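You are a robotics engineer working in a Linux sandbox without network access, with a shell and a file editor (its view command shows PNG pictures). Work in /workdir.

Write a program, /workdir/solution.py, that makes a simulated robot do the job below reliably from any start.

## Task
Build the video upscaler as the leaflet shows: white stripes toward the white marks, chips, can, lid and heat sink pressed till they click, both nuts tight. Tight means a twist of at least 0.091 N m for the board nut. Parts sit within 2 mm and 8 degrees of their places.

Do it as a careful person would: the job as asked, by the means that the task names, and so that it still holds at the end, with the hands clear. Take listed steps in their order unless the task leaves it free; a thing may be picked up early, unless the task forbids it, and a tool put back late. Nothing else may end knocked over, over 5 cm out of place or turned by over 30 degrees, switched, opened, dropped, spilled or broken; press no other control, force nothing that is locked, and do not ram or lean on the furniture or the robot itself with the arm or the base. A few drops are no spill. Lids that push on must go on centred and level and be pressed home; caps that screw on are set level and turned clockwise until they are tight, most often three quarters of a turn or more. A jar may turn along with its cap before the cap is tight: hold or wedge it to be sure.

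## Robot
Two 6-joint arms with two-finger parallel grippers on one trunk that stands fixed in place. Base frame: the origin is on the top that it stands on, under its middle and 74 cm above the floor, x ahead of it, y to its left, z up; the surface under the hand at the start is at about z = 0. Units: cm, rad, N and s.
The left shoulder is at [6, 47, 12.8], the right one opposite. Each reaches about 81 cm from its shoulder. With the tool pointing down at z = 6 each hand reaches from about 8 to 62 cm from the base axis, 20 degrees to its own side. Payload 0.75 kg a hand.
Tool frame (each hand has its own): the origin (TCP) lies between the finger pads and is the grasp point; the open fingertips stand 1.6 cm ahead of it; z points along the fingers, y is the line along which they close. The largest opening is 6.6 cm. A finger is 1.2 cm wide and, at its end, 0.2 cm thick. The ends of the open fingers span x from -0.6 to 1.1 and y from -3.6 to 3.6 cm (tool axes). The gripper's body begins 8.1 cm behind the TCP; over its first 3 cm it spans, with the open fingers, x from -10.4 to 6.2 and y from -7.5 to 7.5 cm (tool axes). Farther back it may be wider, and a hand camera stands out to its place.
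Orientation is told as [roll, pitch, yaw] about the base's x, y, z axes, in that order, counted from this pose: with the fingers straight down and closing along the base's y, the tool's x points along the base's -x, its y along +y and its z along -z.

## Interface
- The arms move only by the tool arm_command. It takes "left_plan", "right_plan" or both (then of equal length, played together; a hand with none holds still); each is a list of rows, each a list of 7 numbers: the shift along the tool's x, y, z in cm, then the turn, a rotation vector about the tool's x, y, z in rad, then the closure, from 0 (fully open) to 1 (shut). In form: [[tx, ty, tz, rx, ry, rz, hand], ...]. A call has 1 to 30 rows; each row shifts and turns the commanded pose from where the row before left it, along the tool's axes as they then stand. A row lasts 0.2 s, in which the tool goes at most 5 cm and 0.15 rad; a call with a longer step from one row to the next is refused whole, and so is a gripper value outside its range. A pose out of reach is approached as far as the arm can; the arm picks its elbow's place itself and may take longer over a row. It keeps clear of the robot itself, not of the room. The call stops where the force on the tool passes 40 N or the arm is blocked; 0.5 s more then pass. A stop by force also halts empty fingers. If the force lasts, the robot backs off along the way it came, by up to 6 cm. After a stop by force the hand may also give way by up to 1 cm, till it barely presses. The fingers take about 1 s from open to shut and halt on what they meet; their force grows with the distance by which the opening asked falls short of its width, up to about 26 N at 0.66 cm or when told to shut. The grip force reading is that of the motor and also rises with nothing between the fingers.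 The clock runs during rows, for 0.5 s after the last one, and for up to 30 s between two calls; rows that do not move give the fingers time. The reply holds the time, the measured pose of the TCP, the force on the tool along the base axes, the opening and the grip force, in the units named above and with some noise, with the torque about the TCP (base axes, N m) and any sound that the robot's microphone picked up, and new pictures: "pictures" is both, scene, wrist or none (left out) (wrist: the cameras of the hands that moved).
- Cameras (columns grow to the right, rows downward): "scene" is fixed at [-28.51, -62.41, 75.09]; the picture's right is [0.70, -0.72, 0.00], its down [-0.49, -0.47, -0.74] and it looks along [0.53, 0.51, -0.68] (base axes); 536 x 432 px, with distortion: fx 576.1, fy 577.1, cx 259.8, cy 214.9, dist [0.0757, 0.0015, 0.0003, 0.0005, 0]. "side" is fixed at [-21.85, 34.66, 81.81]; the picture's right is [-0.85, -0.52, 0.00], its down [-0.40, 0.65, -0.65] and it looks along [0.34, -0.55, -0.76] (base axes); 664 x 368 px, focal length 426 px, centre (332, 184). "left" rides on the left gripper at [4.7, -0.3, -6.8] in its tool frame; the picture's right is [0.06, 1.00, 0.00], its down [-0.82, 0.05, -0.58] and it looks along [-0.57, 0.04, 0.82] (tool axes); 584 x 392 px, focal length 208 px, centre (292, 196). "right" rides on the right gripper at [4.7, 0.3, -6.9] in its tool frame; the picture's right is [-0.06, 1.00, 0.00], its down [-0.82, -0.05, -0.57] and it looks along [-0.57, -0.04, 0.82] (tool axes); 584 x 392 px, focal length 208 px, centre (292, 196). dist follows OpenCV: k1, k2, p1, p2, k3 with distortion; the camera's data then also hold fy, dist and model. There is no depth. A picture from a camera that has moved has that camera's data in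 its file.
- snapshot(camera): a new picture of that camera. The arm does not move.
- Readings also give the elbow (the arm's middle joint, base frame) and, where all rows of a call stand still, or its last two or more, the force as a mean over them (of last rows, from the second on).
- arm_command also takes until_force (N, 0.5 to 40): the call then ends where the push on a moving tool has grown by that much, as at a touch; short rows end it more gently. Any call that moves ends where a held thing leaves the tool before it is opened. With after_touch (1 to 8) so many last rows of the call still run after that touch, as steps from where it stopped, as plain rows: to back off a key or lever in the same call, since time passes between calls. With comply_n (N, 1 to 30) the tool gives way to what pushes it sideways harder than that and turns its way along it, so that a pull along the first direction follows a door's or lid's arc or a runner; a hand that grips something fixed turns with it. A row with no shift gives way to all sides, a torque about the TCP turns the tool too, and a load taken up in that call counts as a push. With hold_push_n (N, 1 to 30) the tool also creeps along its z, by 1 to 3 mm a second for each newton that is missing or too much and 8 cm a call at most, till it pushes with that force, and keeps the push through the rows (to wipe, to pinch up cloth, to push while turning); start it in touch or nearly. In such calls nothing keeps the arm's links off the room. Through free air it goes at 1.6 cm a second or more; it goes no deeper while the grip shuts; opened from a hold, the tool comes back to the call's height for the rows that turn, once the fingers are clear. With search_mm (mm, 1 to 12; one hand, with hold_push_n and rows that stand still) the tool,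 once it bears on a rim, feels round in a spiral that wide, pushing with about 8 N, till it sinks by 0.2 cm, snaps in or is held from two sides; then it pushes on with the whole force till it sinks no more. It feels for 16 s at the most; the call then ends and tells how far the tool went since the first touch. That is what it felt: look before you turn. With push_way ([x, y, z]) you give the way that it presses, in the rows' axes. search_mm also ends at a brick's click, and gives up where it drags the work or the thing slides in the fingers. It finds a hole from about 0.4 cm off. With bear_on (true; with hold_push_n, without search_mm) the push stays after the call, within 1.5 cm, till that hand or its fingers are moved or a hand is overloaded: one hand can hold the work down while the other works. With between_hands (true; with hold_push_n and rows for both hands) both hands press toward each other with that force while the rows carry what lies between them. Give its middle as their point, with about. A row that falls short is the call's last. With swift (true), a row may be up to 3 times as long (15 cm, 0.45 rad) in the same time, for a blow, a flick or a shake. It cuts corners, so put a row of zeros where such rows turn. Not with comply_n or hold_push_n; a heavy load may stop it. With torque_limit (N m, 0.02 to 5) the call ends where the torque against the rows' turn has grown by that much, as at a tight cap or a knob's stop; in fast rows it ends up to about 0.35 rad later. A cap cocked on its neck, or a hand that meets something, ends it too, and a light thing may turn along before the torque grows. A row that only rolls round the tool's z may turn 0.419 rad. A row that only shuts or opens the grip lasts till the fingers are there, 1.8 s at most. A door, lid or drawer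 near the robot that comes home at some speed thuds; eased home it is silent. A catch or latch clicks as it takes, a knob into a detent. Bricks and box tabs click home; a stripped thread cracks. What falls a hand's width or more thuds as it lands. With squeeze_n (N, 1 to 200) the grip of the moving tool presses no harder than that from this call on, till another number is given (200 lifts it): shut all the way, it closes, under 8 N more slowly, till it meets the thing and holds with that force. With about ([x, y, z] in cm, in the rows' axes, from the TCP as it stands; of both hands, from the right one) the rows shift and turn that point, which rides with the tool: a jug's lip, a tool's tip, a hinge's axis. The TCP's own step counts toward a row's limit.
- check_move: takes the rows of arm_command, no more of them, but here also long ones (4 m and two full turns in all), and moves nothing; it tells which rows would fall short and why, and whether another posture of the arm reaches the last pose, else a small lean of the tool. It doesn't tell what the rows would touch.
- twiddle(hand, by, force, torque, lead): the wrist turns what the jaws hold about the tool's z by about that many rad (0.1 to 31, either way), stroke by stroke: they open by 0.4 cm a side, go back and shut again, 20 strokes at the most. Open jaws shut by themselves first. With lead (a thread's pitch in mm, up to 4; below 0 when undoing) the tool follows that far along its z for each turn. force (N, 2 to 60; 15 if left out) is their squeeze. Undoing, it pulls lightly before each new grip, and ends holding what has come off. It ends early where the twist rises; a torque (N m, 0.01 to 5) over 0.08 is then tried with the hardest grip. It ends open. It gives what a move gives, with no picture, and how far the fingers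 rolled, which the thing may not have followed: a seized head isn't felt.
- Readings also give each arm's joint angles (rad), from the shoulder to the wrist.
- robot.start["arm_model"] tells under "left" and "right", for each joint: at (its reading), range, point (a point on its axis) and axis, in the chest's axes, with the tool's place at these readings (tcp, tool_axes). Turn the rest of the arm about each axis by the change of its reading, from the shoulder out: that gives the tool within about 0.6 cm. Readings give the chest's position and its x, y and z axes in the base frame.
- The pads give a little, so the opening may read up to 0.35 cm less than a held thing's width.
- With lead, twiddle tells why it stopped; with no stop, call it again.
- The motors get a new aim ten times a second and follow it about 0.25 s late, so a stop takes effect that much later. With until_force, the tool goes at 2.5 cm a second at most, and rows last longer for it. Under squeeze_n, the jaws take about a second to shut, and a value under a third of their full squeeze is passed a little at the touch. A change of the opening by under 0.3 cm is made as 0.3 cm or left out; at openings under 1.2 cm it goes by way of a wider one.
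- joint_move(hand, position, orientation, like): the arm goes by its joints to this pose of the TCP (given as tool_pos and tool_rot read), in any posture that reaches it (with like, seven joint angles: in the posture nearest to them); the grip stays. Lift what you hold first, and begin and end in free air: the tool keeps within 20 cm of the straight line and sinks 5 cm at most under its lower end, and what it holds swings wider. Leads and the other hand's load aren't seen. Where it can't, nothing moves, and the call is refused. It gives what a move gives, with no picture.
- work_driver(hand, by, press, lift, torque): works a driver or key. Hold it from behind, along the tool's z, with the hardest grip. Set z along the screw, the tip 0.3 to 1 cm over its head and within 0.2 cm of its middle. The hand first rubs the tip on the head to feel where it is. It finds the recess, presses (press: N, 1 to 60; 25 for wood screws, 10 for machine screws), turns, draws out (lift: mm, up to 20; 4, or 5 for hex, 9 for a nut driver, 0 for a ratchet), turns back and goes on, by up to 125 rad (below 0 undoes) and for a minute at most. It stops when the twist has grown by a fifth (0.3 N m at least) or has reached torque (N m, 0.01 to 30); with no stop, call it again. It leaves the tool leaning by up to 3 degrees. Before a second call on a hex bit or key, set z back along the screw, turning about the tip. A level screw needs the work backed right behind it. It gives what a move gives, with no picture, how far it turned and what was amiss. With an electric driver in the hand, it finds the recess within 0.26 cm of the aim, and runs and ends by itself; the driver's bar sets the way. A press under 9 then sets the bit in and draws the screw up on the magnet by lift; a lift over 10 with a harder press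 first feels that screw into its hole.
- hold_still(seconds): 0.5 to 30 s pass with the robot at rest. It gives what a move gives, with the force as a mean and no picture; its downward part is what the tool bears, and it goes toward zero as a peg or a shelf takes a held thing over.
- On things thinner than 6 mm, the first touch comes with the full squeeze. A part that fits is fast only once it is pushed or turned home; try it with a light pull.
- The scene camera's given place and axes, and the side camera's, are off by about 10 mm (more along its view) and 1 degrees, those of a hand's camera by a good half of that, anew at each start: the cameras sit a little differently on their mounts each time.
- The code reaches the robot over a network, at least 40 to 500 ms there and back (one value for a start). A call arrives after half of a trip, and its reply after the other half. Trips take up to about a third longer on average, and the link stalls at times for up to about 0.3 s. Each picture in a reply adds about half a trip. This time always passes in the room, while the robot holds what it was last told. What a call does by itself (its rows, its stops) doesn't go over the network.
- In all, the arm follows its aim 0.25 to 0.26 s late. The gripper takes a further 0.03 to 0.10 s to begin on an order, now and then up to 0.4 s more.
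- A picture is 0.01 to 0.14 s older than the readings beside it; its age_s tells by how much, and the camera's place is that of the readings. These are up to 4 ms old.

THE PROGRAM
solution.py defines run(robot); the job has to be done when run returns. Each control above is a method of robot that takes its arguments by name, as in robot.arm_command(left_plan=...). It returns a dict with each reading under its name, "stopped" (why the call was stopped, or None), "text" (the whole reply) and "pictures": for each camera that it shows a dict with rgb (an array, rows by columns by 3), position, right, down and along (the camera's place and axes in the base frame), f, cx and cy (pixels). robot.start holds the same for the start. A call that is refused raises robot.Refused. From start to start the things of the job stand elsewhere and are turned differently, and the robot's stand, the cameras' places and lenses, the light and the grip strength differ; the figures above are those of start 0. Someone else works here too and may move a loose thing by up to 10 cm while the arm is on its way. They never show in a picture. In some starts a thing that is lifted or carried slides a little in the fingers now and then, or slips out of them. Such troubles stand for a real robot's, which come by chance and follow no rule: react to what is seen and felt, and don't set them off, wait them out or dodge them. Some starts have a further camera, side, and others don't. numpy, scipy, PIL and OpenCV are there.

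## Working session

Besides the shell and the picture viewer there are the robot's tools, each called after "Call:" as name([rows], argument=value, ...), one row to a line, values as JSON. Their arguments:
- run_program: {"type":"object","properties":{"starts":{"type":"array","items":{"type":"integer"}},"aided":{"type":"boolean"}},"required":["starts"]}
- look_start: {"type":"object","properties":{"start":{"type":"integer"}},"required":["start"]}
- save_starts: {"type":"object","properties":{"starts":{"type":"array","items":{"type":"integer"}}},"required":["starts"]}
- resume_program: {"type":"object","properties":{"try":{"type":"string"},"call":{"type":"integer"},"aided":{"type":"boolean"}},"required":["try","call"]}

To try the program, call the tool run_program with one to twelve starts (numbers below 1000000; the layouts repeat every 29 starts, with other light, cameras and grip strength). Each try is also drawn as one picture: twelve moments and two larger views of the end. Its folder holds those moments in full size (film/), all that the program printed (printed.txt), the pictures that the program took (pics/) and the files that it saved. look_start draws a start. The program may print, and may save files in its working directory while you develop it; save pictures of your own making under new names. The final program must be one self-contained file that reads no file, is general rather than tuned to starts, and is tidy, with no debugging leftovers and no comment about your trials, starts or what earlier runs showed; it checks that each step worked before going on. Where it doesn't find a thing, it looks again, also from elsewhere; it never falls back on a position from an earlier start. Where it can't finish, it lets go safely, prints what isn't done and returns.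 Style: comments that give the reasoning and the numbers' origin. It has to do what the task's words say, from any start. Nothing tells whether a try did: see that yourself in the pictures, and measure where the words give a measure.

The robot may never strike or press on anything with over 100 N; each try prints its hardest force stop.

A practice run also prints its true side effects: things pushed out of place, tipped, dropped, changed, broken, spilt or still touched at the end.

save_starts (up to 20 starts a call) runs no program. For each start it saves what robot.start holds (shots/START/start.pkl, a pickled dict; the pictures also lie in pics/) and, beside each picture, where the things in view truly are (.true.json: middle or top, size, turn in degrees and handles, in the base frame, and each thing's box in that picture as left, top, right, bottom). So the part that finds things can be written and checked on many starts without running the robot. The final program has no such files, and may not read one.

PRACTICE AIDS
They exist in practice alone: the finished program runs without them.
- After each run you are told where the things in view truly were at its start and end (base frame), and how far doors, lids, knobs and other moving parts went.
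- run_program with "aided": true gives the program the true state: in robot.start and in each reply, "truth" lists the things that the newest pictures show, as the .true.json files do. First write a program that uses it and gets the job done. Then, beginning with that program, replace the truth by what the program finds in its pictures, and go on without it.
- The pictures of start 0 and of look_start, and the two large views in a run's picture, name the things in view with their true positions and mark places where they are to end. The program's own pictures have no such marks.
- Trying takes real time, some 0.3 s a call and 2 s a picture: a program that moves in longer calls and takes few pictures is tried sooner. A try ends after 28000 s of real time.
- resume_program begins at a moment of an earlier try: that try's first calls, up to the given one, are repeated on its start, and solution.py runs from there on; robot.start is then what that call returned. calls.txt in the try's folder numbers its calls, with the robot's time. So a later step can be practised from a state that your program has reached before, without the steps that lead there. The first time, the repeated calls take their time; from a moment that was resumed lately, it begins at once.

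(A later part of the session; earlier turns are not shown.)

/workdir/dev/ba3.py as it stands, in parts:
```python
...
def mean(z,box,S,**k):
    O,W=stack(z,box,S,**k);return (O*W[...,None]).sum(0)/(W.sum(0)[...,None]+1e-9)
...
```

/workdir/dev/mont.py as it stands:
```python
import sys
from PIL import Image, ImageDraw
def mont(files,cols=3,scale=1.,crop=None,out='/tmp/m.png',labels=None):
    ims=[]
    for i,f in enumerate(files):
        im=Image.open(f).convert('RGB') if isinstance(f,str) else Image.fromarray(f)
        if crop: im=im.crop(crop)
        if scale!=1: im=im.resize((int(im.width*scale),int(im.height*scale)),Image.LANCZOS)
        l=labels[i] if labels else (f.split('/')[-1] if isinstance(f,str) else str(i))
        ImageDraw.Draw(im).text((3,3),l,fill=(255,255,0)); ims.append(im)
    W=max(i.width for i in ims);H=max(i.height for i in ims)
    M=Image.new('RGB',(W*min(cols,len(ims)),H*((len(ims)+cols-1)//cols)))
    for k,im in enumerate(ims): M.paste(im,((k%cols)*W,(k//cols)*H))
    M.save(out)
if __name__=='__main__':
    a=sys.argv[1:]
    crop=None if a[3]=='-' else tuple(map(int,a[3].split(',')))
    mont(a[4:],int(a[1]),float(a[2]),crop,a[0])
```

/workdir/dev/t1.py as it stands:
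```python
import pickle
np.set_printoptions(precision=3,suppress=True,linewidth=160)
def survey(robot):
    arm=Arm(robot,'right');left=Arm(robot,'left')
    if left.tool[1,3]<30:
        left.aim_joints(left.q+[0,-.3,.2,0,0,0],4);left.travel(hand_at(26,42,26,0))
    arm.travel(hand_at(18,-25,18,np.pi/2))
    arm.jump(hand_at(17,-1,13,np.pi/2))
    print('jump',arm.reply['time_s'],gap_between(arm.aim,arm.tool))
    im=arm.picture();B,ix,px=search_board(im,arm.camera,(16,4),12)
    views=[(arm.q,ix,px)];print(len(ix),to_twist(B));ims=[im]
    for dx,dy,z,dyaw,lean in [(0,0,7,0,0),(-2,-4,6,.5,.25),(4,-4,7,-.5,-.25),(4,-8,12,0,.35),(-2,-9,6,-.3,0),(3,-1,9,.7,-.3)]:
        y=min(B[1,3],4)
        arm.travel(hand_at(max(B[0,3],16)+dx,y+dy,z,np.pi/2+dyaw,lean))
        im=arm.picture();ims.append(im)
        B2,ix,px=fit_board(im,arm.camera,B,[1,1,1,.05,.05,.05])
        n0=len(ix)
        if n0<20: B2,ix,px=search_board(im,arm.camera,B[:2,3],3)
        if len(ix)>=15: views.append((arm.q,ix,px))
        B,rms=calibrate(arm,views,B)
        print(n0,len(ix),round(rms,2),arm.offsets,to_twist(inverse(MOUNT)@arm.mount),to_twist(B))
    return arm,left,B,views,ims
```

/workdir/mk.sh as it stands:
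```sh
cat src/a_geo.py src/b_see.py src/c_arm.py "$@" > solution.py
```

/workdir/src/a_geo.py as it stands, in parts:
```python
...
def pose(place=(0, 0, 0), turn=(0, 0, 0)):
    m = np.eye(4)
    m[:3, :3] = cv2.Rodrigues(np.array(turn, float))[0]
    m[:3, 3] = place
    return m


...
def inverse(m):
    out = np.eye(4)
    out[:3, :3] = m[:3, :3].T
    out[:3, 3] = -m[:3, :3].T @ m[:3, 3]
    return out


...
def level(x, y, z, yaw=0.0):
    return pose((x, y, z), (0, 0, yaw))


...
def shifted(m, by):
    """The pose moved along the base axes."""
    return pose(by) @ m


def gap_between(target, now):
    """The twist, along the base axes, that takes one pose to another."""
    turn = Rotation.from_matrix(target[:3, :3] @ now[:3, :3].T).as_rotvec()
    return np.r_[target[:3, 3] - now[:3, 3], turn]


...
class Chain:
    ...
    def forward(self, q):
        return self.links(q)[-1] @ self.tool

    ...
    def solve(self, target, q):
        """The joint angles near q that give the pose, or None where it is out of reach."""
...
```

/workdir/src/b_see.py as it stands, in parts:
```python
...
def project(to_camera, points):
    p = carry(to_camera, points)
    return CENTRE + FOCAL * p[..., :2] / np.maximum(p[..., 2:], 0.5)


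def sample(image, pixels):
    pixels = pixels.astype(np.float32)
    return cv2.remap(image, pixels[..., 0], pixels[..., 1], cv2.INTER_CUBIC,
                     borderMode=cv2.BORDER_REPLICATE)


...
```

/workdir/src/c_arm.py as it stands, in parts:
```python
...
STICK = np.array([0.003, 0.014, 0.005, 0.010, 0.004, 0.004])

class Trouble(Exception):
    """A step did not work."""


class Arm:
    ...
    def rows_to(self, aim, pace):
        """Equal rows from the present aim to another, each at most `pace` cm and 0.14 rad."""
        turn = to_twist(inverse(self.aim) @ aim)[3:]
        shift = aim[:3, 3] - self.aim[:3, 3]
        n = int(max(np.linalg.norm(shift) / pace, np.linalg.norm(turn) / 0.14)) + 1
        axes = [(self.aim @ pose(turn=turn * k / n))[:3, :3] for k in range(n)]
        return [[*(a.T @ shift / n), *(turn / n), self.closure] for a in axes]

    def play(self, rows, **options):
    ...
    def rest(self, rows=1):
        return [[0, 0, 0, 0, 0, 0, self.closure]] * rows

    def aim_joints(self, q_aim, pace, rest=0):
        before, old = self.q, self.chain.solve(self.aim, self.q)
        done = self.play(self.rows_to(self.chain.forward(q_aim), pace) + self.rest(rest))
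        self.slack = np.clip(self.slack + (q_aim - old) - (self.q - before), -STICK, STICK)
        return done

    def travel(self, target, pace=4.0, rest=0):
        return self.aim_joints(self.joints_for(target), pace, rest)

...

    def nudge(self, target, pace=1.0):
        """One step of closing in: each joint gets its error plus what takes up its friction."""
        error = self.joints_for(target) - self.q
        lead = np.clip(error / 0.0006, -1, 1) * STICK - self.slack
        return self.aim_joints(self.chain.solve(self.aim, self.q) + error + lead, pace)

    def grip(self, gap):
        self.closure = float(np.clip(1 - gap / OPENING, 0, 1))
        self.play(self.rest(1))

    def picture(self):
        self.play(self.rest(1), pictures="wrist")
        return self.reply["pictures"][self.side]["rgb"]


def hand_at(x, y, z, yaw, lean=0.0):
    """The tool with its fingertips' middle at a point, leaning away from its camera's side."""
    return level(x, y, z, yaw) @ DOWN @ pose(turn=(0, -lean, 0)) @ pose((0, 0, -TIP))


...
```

View /tmp/m.png

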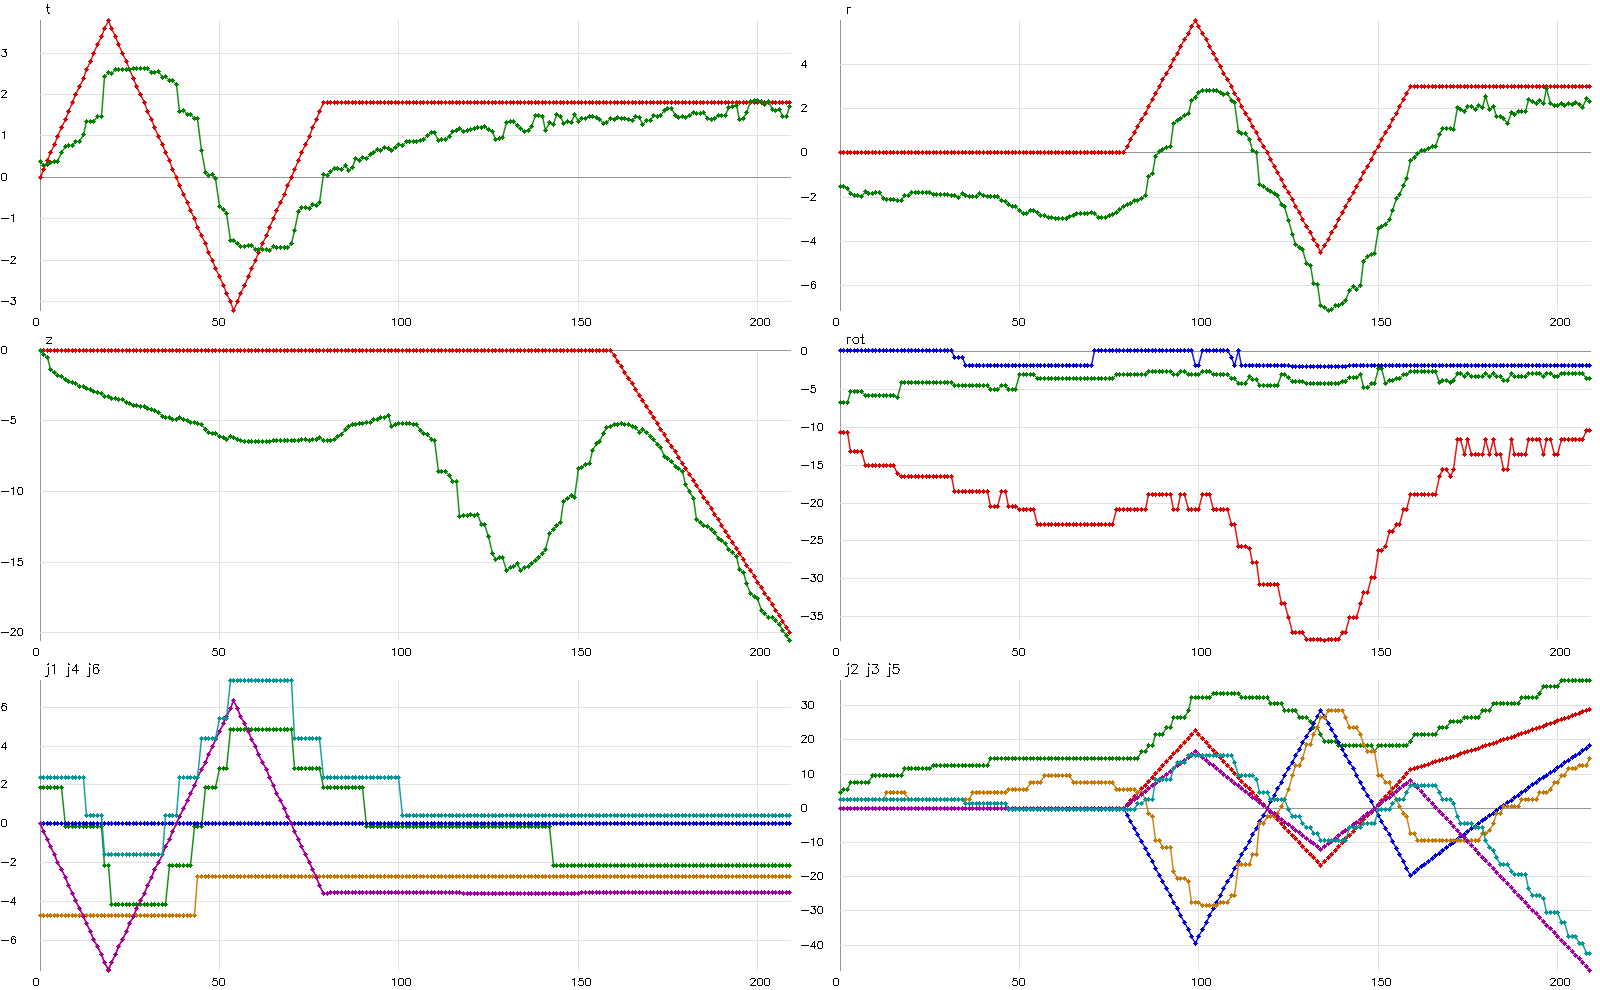

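```bash
cd /workdir; python - <<'E'
s=open('src/c_arm.py').read()
a=s.index('    def nudge(');b=s.index('    def grip(')
s=s[:a]+'''    def nudge(self, by, **options):
        """Moves the aim by a twist along the base axes."""
        aim = shifted(self.aim, by[:3])
        if len(by) > 3:
            aim[:3, :3] = pose(turn=by[3:])[:3, :3] @ aim[:3, :3]
        return self.play(self.rows_to(aim, 0.5), **options)

    def settle(self, target, across=0.05, upright=0.05, tries=12, log=None):
        """Closes in on a pose by the readings, which the soft joints otherwise miss."""
        for _ in range(tries):
            error = gap_between(target, self.tool)
            if log is not None: log.append(error)
            askew = np.linalg.norm(error[3:]) > 0.012
            if not askew and np.hypot(*error[:2]) < across and abs(error[2]) < upright:
                return True
            self.nudge(0.8 * (error if askew else error[:3]))
        return False

'''+s[b:]
s=s.replace('''        before, old = self.q, self.chain.solve(self.aim, self.q)
        done = self.play(self.rows_to(self.chain.forward(q_aim), pace) + self.rest(rest))
        self.slack = np.clip(self.slack + (q_aim - old) - (self.q - before), -STICK, STICK)
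        return done
''','''        return self.play(self.rows_to(self.chain.forward(q_aim), pace) + self.rest(rest))
''')
s=s.replace('''    def picture(self):
        self.play(self.rest(1), pictures="wrist")
''','''    def picture(self):
        self.play(self.rest(1), pictures="wrist")
        if LOG is not None: LOG.append(dict(tag=TAG[0], rgb=self.reply["pictures"][self.side]["rgb"], q=self.q, cam=self.camera, tool=self.tool, gap=self.gap, truth=self.reply.get("truth"), t=self.reply["time_s"], raw={k:v for k,v in self.reply["pictures"][self.side].items() if k!="rgb"}))
''').replace('class Trouble','LOG=[];TAG=[""]\nclass Trouble')
open('src/c_arm.py','w').write(s)
E
cat >> dev/t1.py <<'E'
def truth_frame(robot,B):
    t=[t for t in robot.start['truth'] if 'upsc' in t['name']][0]['centre']
    a=np.arctan2(B[1,3]+47,B[0,3]-6)-np.arctan2(t[1]+47,t[0]-6)
    return pose((6,-47,0))@level(0,0,0,a)@pose((-6,47,0))
def fmt(log): return ' '.join('(%d %d %d)'%tuple(np.round(e[:3]*100)) for e in log)+' r'+str(np.round(log[-1][3:]*1000))
SPEC={'long scaler chip':(1.55,.3,1.6),'frame store chip':(1.55,.3,1.6),'clock can':(1.7,.4,1.3),'shield lid':(1.2,.5,3.0),'heat sink':(2.6,1.,1.3),'output board':(1.9,.9,4.1),'board nut':(1.6,.8,1.5)}
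E
cat > dev/e7.py <<'E'
def run(robot):
    arm,left,B,views,ims=survey(robot);W=truth_frame(robot,B)
    TAG[0]='tray'
    arm.travel(hand_at(15,-10,14,np.pi/2));arm.travel(hand_at(12,-28,14,np.pi/2));arm.picture()
    arm.travel(hand_at(12,-22,12,np.pi/2,-.3));arm.picture()
    done=[]
    for name in SPEC:
        top,depth,w=SPEC[name];TAG[0]=name
        t=[t for t in robot.start['truth'] if t['name']==name][0]
        G=lambda t,h:W@hand_at(*t['centre'][:2],top-depth+h,np.radians(t['yaw'])+np.pi)
        arm.closure=1-min(6.6,w+1.6)/6.6
        arm.travel(G(t,6));arm.travel(G(t,3.5));arm.picture()
        ts=[u for u in arm.reply['truth'] if u['name']==name]
        if ts:
            u=min(ts,key=lambda u:np.linalg.norm(np.subtract(u['centre'],t['centre'])))
            if u['centre']!=t['centre']: print('MOVED',name,t['centre'],u['centre'],u['yaw'],arm.reply['time_s']);t=u;arm.travel(G(t,4))
        lg=[];arm.settle(G(t,1.6),.15,.3,log=lg);print(name,fmt(lg));arm.picture()
        lg=[];arm.settle(G(t,.4),.1,.15,log=lg);print('  ',fmt(lg))
        lg=[];arm.settle(G(t,0),.07,.05,log=lg);print('  ',fmt(lg));arm.picture()
        p0=arm.tool;arm.grip(0);arm.picture();print('   gap',arm.gap,arm.reply['right_finger_force'],gap_between(arm.tool,p0),arm.force)
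        arm.travel(G(t,4),1);arm.picture();print('   lifted',arm.gap,[(u['centre'],u['yaw'],u['tilt']) for u in arm.reply['truth'] if u['name']==name])
        arm.settle(G(t,1.6),.15,.3);arm.settle(G(t,.4),.05,.15);arm.settle(G(t,.05),.07,.05);arm.picture()
        arm.grip(min(6.6,w+1.));arm.travel(G(t,5),1);arm.picture()
    pickle.dump((LOG,B,W,arm.offsets,arm.mount),open('log.pkl','wb'))
E
sh mk.sh dev/t1.py dev/e7.py
```

```text
(no output)
```

Call:
run_program(starts=[3], aided=true)

```text
start 3: the program ran to its end; ended at 273 s after 258 calls; force stops 0; side effects: none; picture: runs/012_start3/film.png
truly, at the start (base frame, cm): upscaler board middle [18.8, 2.0, 1.7], turned -87.0 degrees; output board middle [12.8, -31.6, 1.1], turned -89.0 degrees; long scaler chip middle [21.6, -20.2, 1.2], turned -89.0 degrees; frame store chip middle [17.0, -19.3, 1.2], turned -89.0 degrees; frame store chip middle [12.4, -19.4, 1.2], turned -89.0 degrees; clock can middle [8.0, -19.2, 1.3], turned -89.0 degrees; shield lid middle [8.9, -25.2, 0.8], turned -89.0 degrees; heat sink middle [14.5, -25.1, 1.5], turned -89.0 degrees; board nut middle [21.9, -27.2, 1.0], turned -89.0 degrees; board nut middle [22.0, -32.4, 1.0], turned -89.0 degrees; chip tray middle [15.1, -25.3, 0.7], turned -89.0 degrees; leaflet middle [41.7, -1.9, 13.3], turned -91.0 degrees
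truly, at the end (base frame, cm): upscaler board middle [18.8, 2.0, 1.7], turned -87.0 degrees; output board middle [12.5, -31.9, 1.1], turned -92.0 degrees; long scaler chip middle [22.2, -20.7, 1.1], turned -91.0 degrees; frame store chip middle [16.8, -20.0, 1.2], turned -92.0 degrees; frame store chip middle [12.2, -19.7, 1.2], turned -91.0 degrees; clock can middle [7.8, -19.5, 1.3], turned -93.0 degrees; shield lid middle [8.7, -25.5, 0.8], turned -93.0 degrees; heat sink middle [17.1, -26.8, 1.5], turned -90.0 degrees; board nut middle [21.6, -27.9, 1.0], turned -93.0 degrees; board nut middle [21.3, -33.1, 1.0], turned -91.0 degrees; chip tray middle [14.7, -25.8, 0.7], turned -91.0 degrees; leaflet middle [41.7, -1.9, 13.3], turned -91.0 degrees
3 [-0.031 -0.04  -0.088 -0.004  0.004 -0.005] [-0.57 -1.11  2.87]
   lifted 1.48 [([21.5, -20.7, 4.4], -91.0, 1)]
MOVED frame store chip [17.0, -19.3, 1.2] [16.5, -19.7, 1.2] -90.0 68.2
frame store chip (0 0 -183) (9 1 -100) (-5 3 -17) r[-4. -1. -8.]
   (-4 5 -135) (-6 -5 -35) (-5 1 -7) r[-4. -1. -8.]
   (-5 1 -47) (-2 -1 -11) (-6 -3 5) (0 5 15) (5 8 16) (7 19 15) (10 27 13) (4 12 3) (2 -3 -8) (1 -5 -9) (1 -6 -8) (1 -7 -8) r[ 3. -5. -3.]
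   gap 1.41 33.1 [-0.001  0.02   0.    -0.     0.002  0.003] [-0.7  -0.9   4.16]
   lifted 1.41 [([16.5, -20.6, 4.3], -92.0, 2), ([12.0, -19.7, 1.2], -91.0, 0)]
MOVED clock can [8.0, -19.2, 1.3] [7.6, -19.4, 1.3] -91.0 105.5
clock can (-13 4 -200) (2 -2 -91) (3 1 -14) r[-3. -2.  1.]
   (4 3 -129) (4 3 -29) (5 -2 -5) r[-1. -1.  2.]
   (5 -2 -45) (7 -6 -13) (2 -5 0) r[-3. -1.  1.]
   gap 1.15 33.0 [ 0.081  0.04  -0.021  0.001 -0.003 -0.   ] [0.   1.16 8.24]
   lifted 1.15 [([7.8, -20.0, 4.6], -93.0, 2)]
MOVED shield lid [8.9, -25.2, 0.8] [8.5, -25.4, 0.8] -91.0 133.6
shield lid (-18 8 -209) (13 -12 -80) (12 2 -19) r[-5.  5.  5.]
   (12 3 -137) (8 -1 -25) (4 1 -7) r[-5.  5.  4.]
   (4 1 -47) (-5 -4 -7) (-7 -5 4) (-5 7 10) (0 11 11) (0 12 12) (-2 20 12) (2 21 7) (0 5 -4) r[4. 5. 6.]
   gap 2.92 33.4 [ 0.    0.03  0.02 -0.   -0.    0.  ] [ 0.   -1.37  0.  ]
   lifted 2.92 [([8.6, -26.0, 4.1], -92.0, 1)]
MOVED heat sink [14.5, -25.1, 1.5] [16.8, -26.8, 1.5] -90.0 170.9
heat sink (13 -12 -200) (-17 4 -78) (-14 12 -20) (-2 -1 0) r[-5.  0.  0.]
   (-1 0 -119) (-2 -3 -24) (4 3 -5) r[-3. -2.  0.]
   (4 3 -45) (4 -1 -14) (3 -2 -5) r[-5. -2.  0.]
   gap 1.22 33.0 [-0.028  0.019 -0.071  0.002 -0.004 -0.002] [0.89 0.85 5.51]
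   lifted 1.22 [([16.7, -27.3, 4.9], -92.0, 2)]
MOVED output board [12.8, -31.6, 1.1] [12.2, -31.9, 1.1] -91.0 199.1
output board (-6 -10 -222) (7 0 -64) (4 0 -15) r[ 6. -5.  0.]
   (4 2 -132) (-4 -5 -32) (-1 2 -5) r[ 3. -5.  1.]
   (-1 2 -45) (0 2 -8) (0 0 2) r[ 5. -5. -0.]
   gap 4.11 33.0 [ 0.05   0.01  -0.031  0.002 -0.002 -0.001] [0.14 0.35 6.61]
   lifted 4.11 [([12.3, -32.4, 4.7], -92.0, 1)]
MOVED board nut [21.9, -27.2, 1.0] [21.4, -27.9, 1.0] -91.0 236.5
board nut (5 -14 -206) (8 2 -74) (4 0 -11) r[-7.  5.  8.]
   (4 1 -129) (-9 -1 -40) (-8 2 -4) (-6 4 0) r[-7.  5.  2.]
   (-6 4 -40) (5 8 -10) (12 13 15) (13 15 17) (17 18 13) (2 2 -2) r[ 6. -3.  2.]
   gap 1.41 33.2 [-0.041  0.071  0.07   0.002  0.004  0.001] [-2.21 -2.81 -0.27]
   lifted 1.41 [([21.2, -28.4, 4.2], -93.0, 1), ([21.3, -33.1, 1.0], -91.0, 0)]
```

```bash
cd /workdir; head -22 runs/012_start3/printed.txt | cut -c1-260; cat > /tmp/a.py <<'E'
import sys;sys.path.insert(0,'dev')
from mont import mont;import pickle
LOG=pickle.load(open('runs/012_start3/log.pkl','rb'))[0]
print([(i,l['tag'][:5]) for i,l in enumerate(LOG)])
mont([l['rgb'] for l in LOG[7:9]],2,1.4)
ix=[i for i in range(9,len(LOG)) if (i-9)%7 in (1,2,3,4,5)]
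mont([LOG[i]['rgb'] for i in ix[:15]],5,2,(210,110,370,270),out='/tmp/m2.png',labels=[str(i) for i in ix])
mont([LOG[i]['rgb'] for i in ix[15:]],5,2,(210,110,370,270),out='/tmp/m3.png',labels=[str(i) for i in ix[15:]])
E
python /tmp/a.py
```

```text
jump 4.8 [-0.03   0.45   0.72   0.019 -0.002 -0.005]
51 [17.984  3.163  1.259  0.031  0.011 -1.462]
51 51 0.14 [-0.     0.002 -0.009  0.001  0.02   0.025] [-0.005  0.094 -0.118  0.018 -0.01   0.023] [18.083  2.446  1.4    0.     0.    -1.511]
48 48 0.14 [-0.     0.002 -0.008  0.002  0.025  0.025] [-0.147 -0.215 -0.365  0.012 -0.011  0.025] [18.144  1.952  1.4    0.     0.    -1.514]
55 55 0.15 [-0.    -0.002  0.004  0.002  0.013  0.026] [-0.49  -0.034 -0.469  0.014 -0.01   0.032] [18.442  1.955  1.4    0.     0.    -1.521]
36 36 0.17 [-0.    -0.002  0.002  0.002  0.015  0.027] [-0.444 -0.078 -0.42   0.013 -0.01   0.032] [18.394  1.991  1.4    0.     0.    -1.521]
46 46 0.18 [ 0.     0.    -0.     0.001  0.016  0.026] [-0.415 -0.081 -0.438  0.013 -0.01   0.031] [18.396  2.018  1.4    0.     0.    -1.519]
59 59 0.18 [ 0.     0.003 -0.001  0.003  0.018  0.026] [-0.439 -0.034 -0.54   0.01  -0.011  0.03 ] [18.408  1.996  1.4    0.     0.    -1.519]
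long scaler chip (1 0 -187) (3 5 -42) (-1 -2 -11) r[ 5. -1. -5.]
   (1 0 -127) (1 -1 -28) (0 -4 -2) r[ 5. -1. -5.]
   (0 -4 -42) (4 3 -18) (-1 1 3) r[ 5. -1. -4.]
   gap 1.48 33.3 [-0.031 -0.04  -0.088 -0.004  0.004 -0.005] [-0.57 -1.11  2.87]
   lifted 1.48 [([21.5, -20.7, 4.4], -91.0, 1)]
MOVED frame store chip [17.0, -19.3, 1.2] [16.5, -19.7, 1.2] -90.0 68.2
frame store chip (0 0 -183) (9 1 -100) (-5 3 -17) r[-4. -1. -8.]
   (-4 5 -135) (-6 -5 -35) (-5 1 -7) r[-4. -1. -8.]
   (-5 1 -47) (-2 -1 -11) (-6 -3 5) (0 5 15) (5 8 16) (7 19 15) (10 27 13) (4 12 3) (2 -3 -8) (1 -5 -9) (1 -6 -8) (1 -7 -8) r[ 3. -5. -3.]
   gap 1.41 33.1 [-0.001  0.02   0.    -0.     0.002  0.003] [-0.7  -0.9   4.16]
   lifted 1.41 [([16.5, -20.6, 4.3], -92.0, 2), ([12.0, -19.7, 1.2], -91.0, 0)]
MOVED clock can [8.0, -19.2, 1.3] [7.6, -19.4, 1.3] -91.0 105.5
clock can (-13 4 -200) (2 -2 -91) (3 1 -14) r[-3. -2.  1.]
   (4 3 -129) (4 3 -29) (5 -2 -5) r[-1. -1.  2.]
[(0, ''), (1, ''), (2, ''), (3, ''), (4, ''), (5, ''), (6, ''), (7, 'tray'), (8, 'tray'), (9, 'long '), (10, 'long '), (11, 'long '), (12, 'long '), (13, 'long '), (14, 'long '), (15, 'long '), (16, 'frame'), (17, 'frame'), (18, 'frame'), (19, 'frame'), (20, 'frame'), (21, 'frame'), (22, 'frame'), (23, 'clock'), (24, 'clock'), (25, 'clock'), (26, 'clock'), (27, 'clock'), (28, 'clock'), (29, 'clock'), (30, 'shiel'), (31, 'shiel'), (32, 'shiel'), (33, 'shiel'), (34, 'shiel'), (35, 'shiel'), (36, 'shiel'), (37, 'heat '), (38, 'heat '), (39, 'heat '), (40, 'heat '), (41, 'heat '), (42, 'heat '), (43, 'heat '), (44, 'outpu'), (45, 'outpu'), (46, 'outpu'), (47, 'outpu'), (48, 'outpu'), (49, 'outpu'), (50, 'outpu'), (51, 'board'), (52, 'board'), (53, 'board'), (54, 'board'), (55, 'board'), (56, 'board'), (57, 'board')]
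```

View /tmp/m.png

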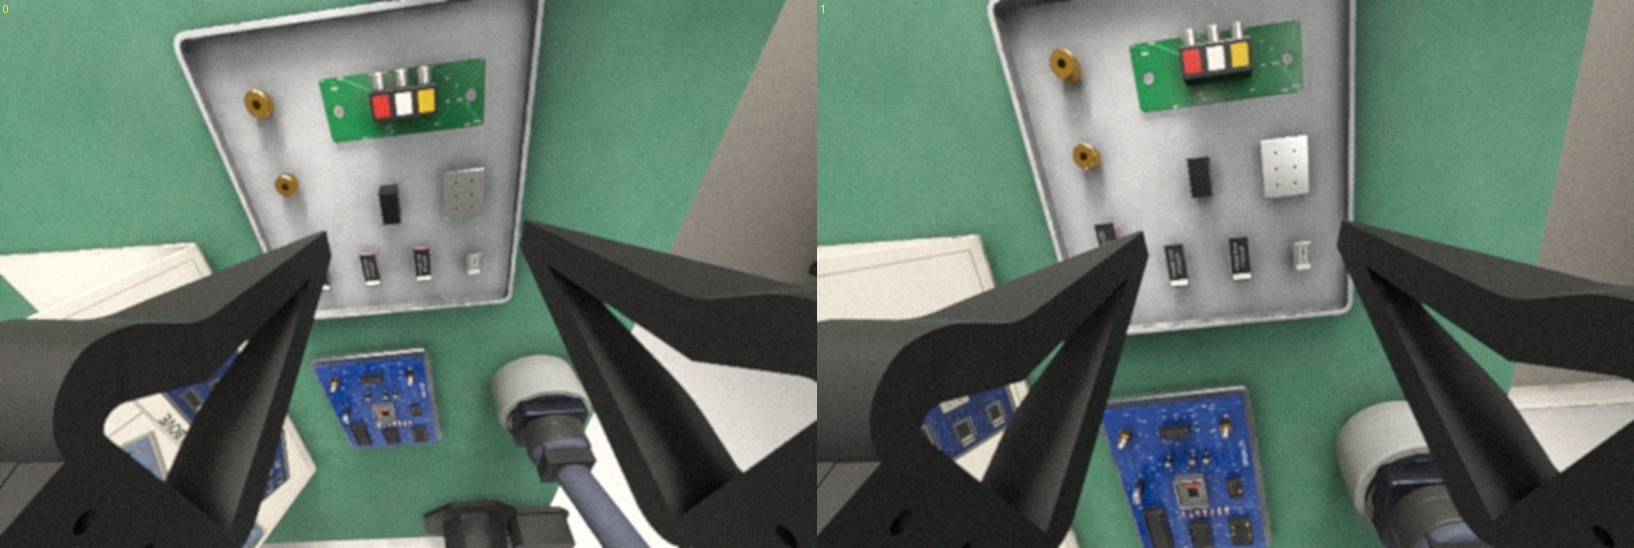

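View /tmp/m2.png

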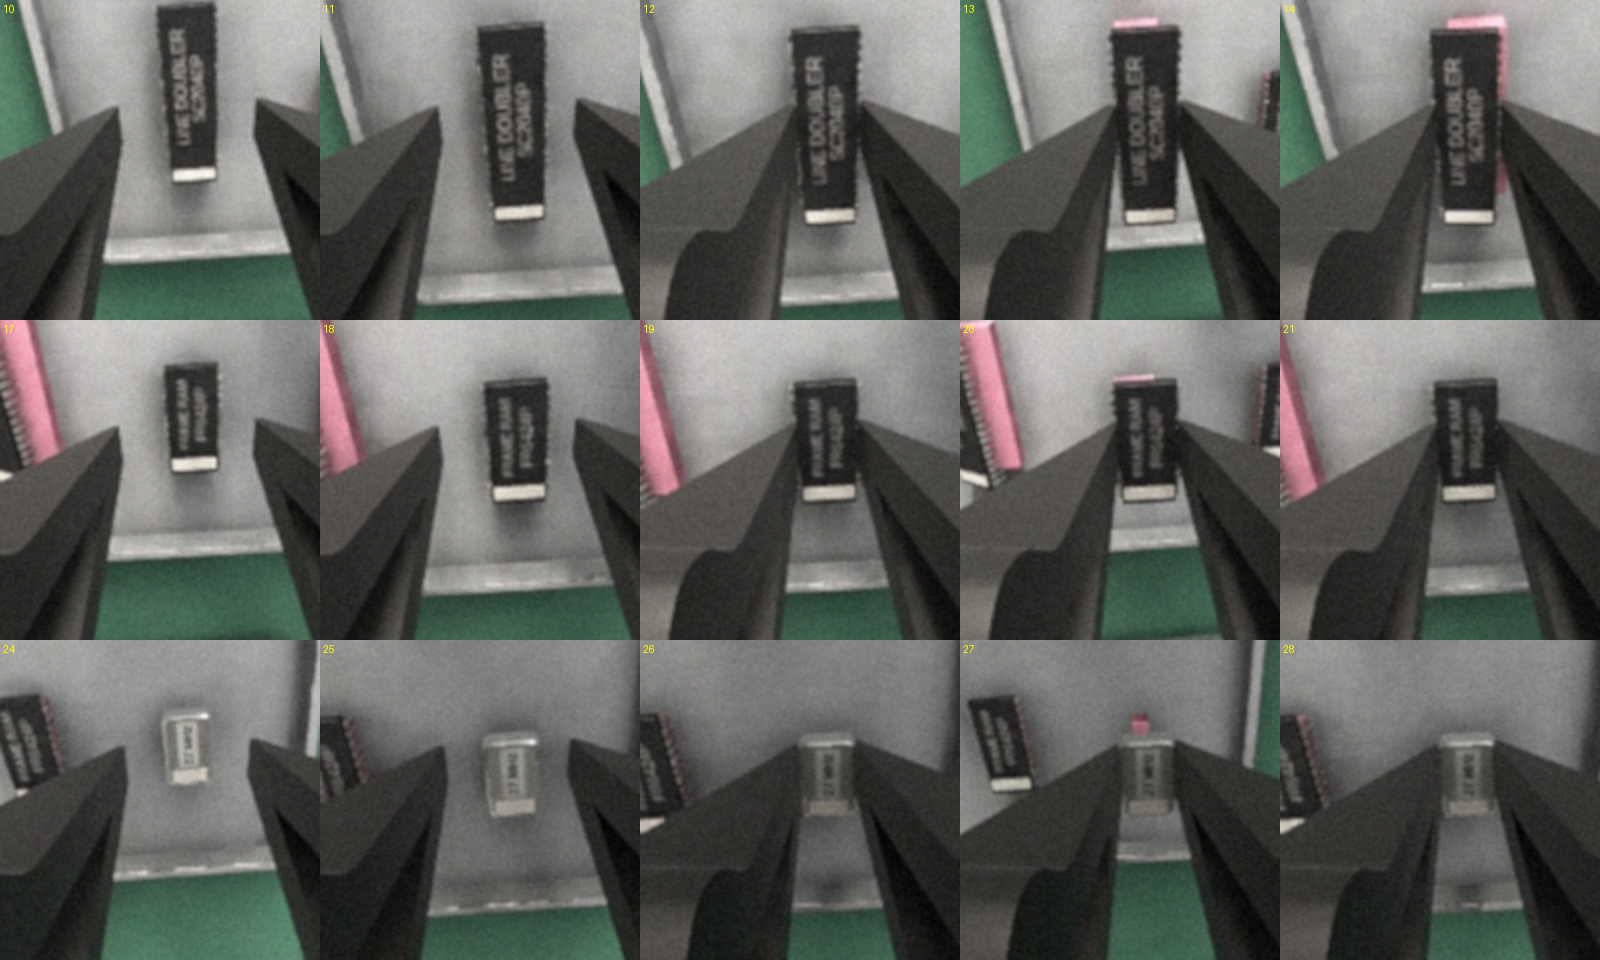

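View /tmp/m3.png

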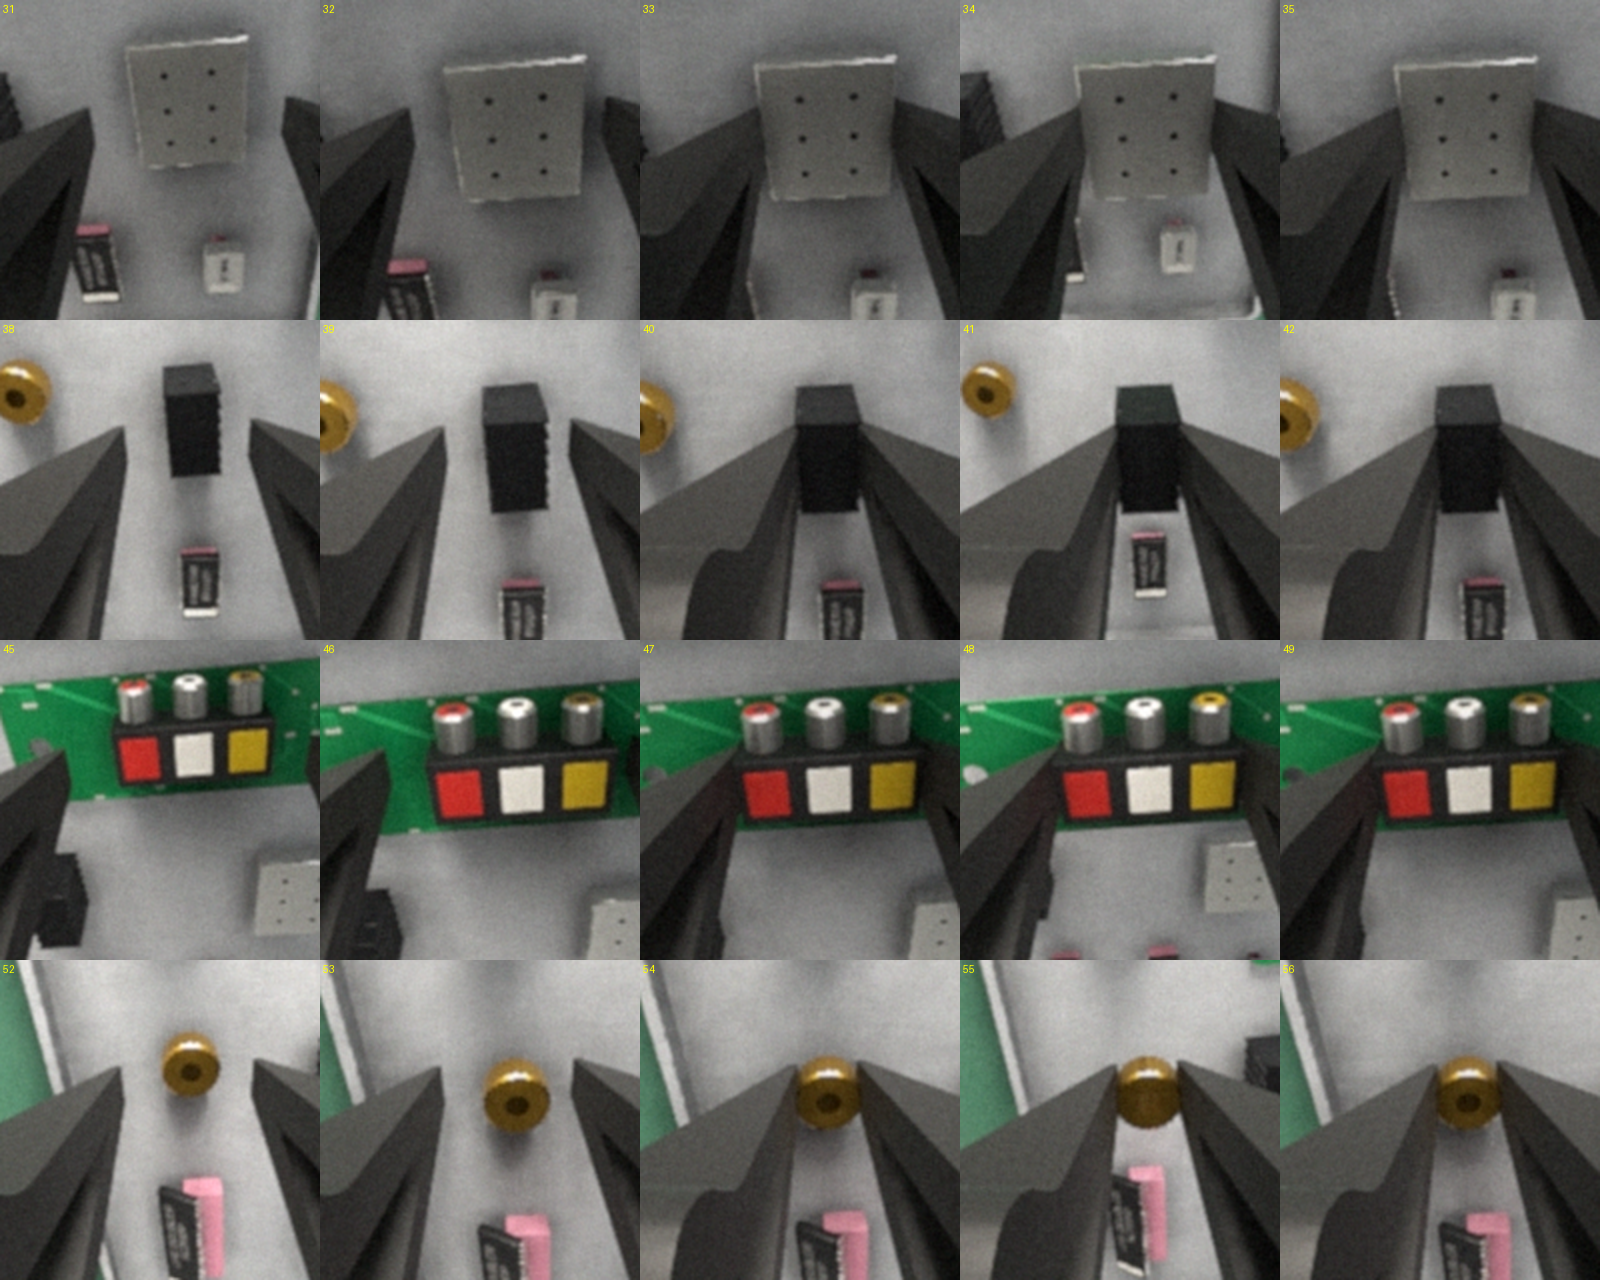

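```bash
cd /workdir; cat > dev/lib.py <<'E'
import sys,pickle,time;sys.path.insert(0,'/workdir/dev')
import glob
for _f in sorted(glob.glob('/workdir/src/[a-d]_*.py')): exec(open(_f).read())
from mont import mont
np.set_printoptions(precision=3,suppress=True,linewidth=170)
def zoom(rgb,crop,s=5,gam=.7):
    x0,y0,x1,y1=crop;im=cv2.resize(rgb[y0:y1,x0:x1],None,fx=s,fy=s,interpolation=cv2.INTER_CUBIC)
    im=((im/255.)**gam*255).astype(np.uint8)
    return im,(lambda p:tuple(np.round((np.asarray(p)-[x0-.5,y0-.5])*s-.5).astype(int).tolist()))
E
cat > /tmp/a.py <<'E'
exec(open('dev/lib.py').read())
LOG,B,W,off,mount=pickle.load(open('runs/012_start3/log.pkl','rb'))
O=[]
for ks in ([0,1,2,3,4,5,6,7,8],[9,10,11,16,17,18],[12,13,14]):
    m=np.mean([LOG[k]['rgb'] for k in ks],0).astype(np.uint8);g=LOG[ks[0]]['gap'];print(g)
    im,f=zoom(m,(190,140,400,230),7,.6)
    for s in (-1,1):
        for x in (-.6,0,.6):
            for z in (1.6,0.6): cv2.circle(im,f(project(inverse(mount),[x,s*g/2,z])),3,(255,0,0) if z>1 else (0,255,255),-1)
    O.append(im)
mont(O,1,.75)
E
python /tmp/a.py
```

```text
6.59
3.18
1.48
```

View /tmp/m.png

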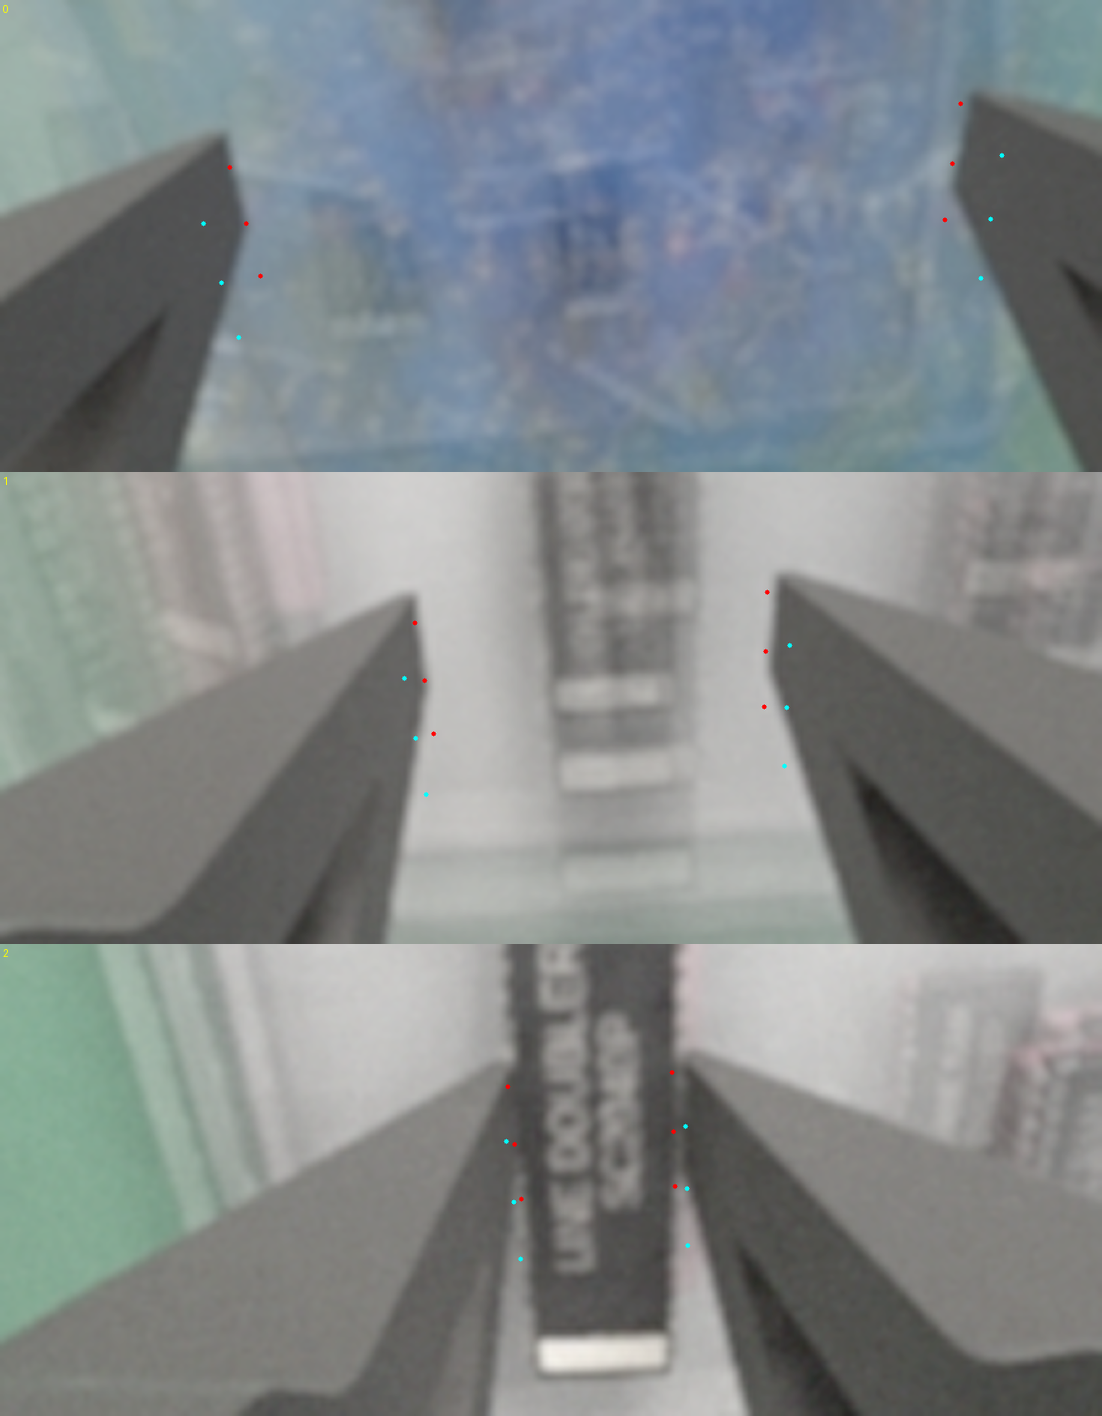

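```bash
cd /workdir; cat > /tmp/a.py <<'E'
exec(open('dev/lib.py').read())
LOG,B,W,off,mount=pickle.load(open('runs/012_start3/log.pkl','rb'))
S=[]
for ks in ([7,8],[9,10,11,16,17,18],[37,38,39],[51,52,53],[54,55,56],[30,31,32]):
    S.append((np.mean([LOG[k]['rgb'].mean(2) for k in ks],0).astype(np.float32),LOG[ks[0]]['gap']))
def meas(im,V,a,b,out,ts,reach):
    P=a+ts[:,None]*(b-a);at=project(V,P);al=project(V,P+.01*(b-a))-at;al/=np.linalg.norm(al,axis=1)[:,None];n=al[:,::-1]*[1,-1]
    n*=np.sign((n*(project(V,P+.01*out)-at)).sum(1))[:,None]
    st=np.arange(-reach,reach+.01,.25);pr=sample(im,at[:,None]+st[:,None]*n[:,None]);g=pr[:,4:]-pr[:,:-4];i=g.argmax(1)
    return at+st[i+2][:,None]*n,n,g.max(1)
# x: roll, y shift, far edge x at z=1.6,-2 ; tip dy; outer: x,y at 1.6 and at -1
def lines(x,g,s):
    h=g/2+x[4]
    return [(np.array([x[2],s*h,1.6]),np.array([x[3],s*h,-2.]),np.array([-1,0,0.])),
            (np.array([-.1,s*h,1.6]),np.array([.8,s*h,1.6]),np.array([0,-s,1.])),
            (np.array([x[5],s*(h+x[6]),1.6]),np.array([x[7],s*(h+x[8]),-1.]),np.array([1.,0,0]))]
x=np.array([0,0,-.17,-.6,0.03,.85,.15,1.6,1.0])
for it,reach in enumerate((9,6,4,3,2)):
    V=inverse(mount)@level(0,x[1],0,x[0]);D=[]
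    for im,g in S:
        for s in(-1,1):
            for k,(a,b,o) in enumerate(lines(x,g,s)):
                if k<2 and g<2: continue
                ts=np.linspace(.15,.85,14);p,n,w=meas(im,V,a,b,o,ts,reach);D.append((g,s,k,ts,p,n,w))
    def res(x):
        V=inverse(mount)@level(0,x[1],0,x[0]);o=[]
        for g,s,k,ts,p,n,w in D:
            a,b,_=lines(x,g,s)[k];o.append(((project(V,a+ts[:,None]*(b-a))-p)*n).sum(1)*(w>5))
        return np.concatenate(o)
    r=least_squares(res,x,loss='cauchy',f_scale=.4);x=r.x;print(x,np.median(abs(r.fun)))
O=[];V=inverse(mount)@level(0,x[1],0,x[0])
for k in (8,11,53):
    im,f=zoom(LOG[k]['rgb'],(120,140,470,392),3);g=LOG[k]['gap']
    for s in (-1,1):
        for a,b,o in lines(x,g,s): cv2.line(im,f(project(V,a)),f(project(V,b)),(255,0,0),1)
    O.append(im)
mont(O[:2],2,.8)
E
python /tmp/a.py
```

```text
[ 0.035  0.028 -0.184 -0.414  0.018  0.866  0.044  1.407  1.214] 0.2142891209325377
[ 0.037  0.027 -0.181 -0.399  0.016  0.883  0.025  1.354  1.309] 0.19582440982251736
[ 0.037  0.026 -0.199 -0.393  0.016  0.873  0.056  1.365  1.271] 0.2174226095847376
[ 0.037  0.027 -0.178 -0.401  0.015  0.855  0.1    1.383  1.228] 0.2204136167743271
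[ 0.037  0.026 -0.187 -0.389  0.016  0.872  0.045  1.38   1.239] 0.21960410923626195
```

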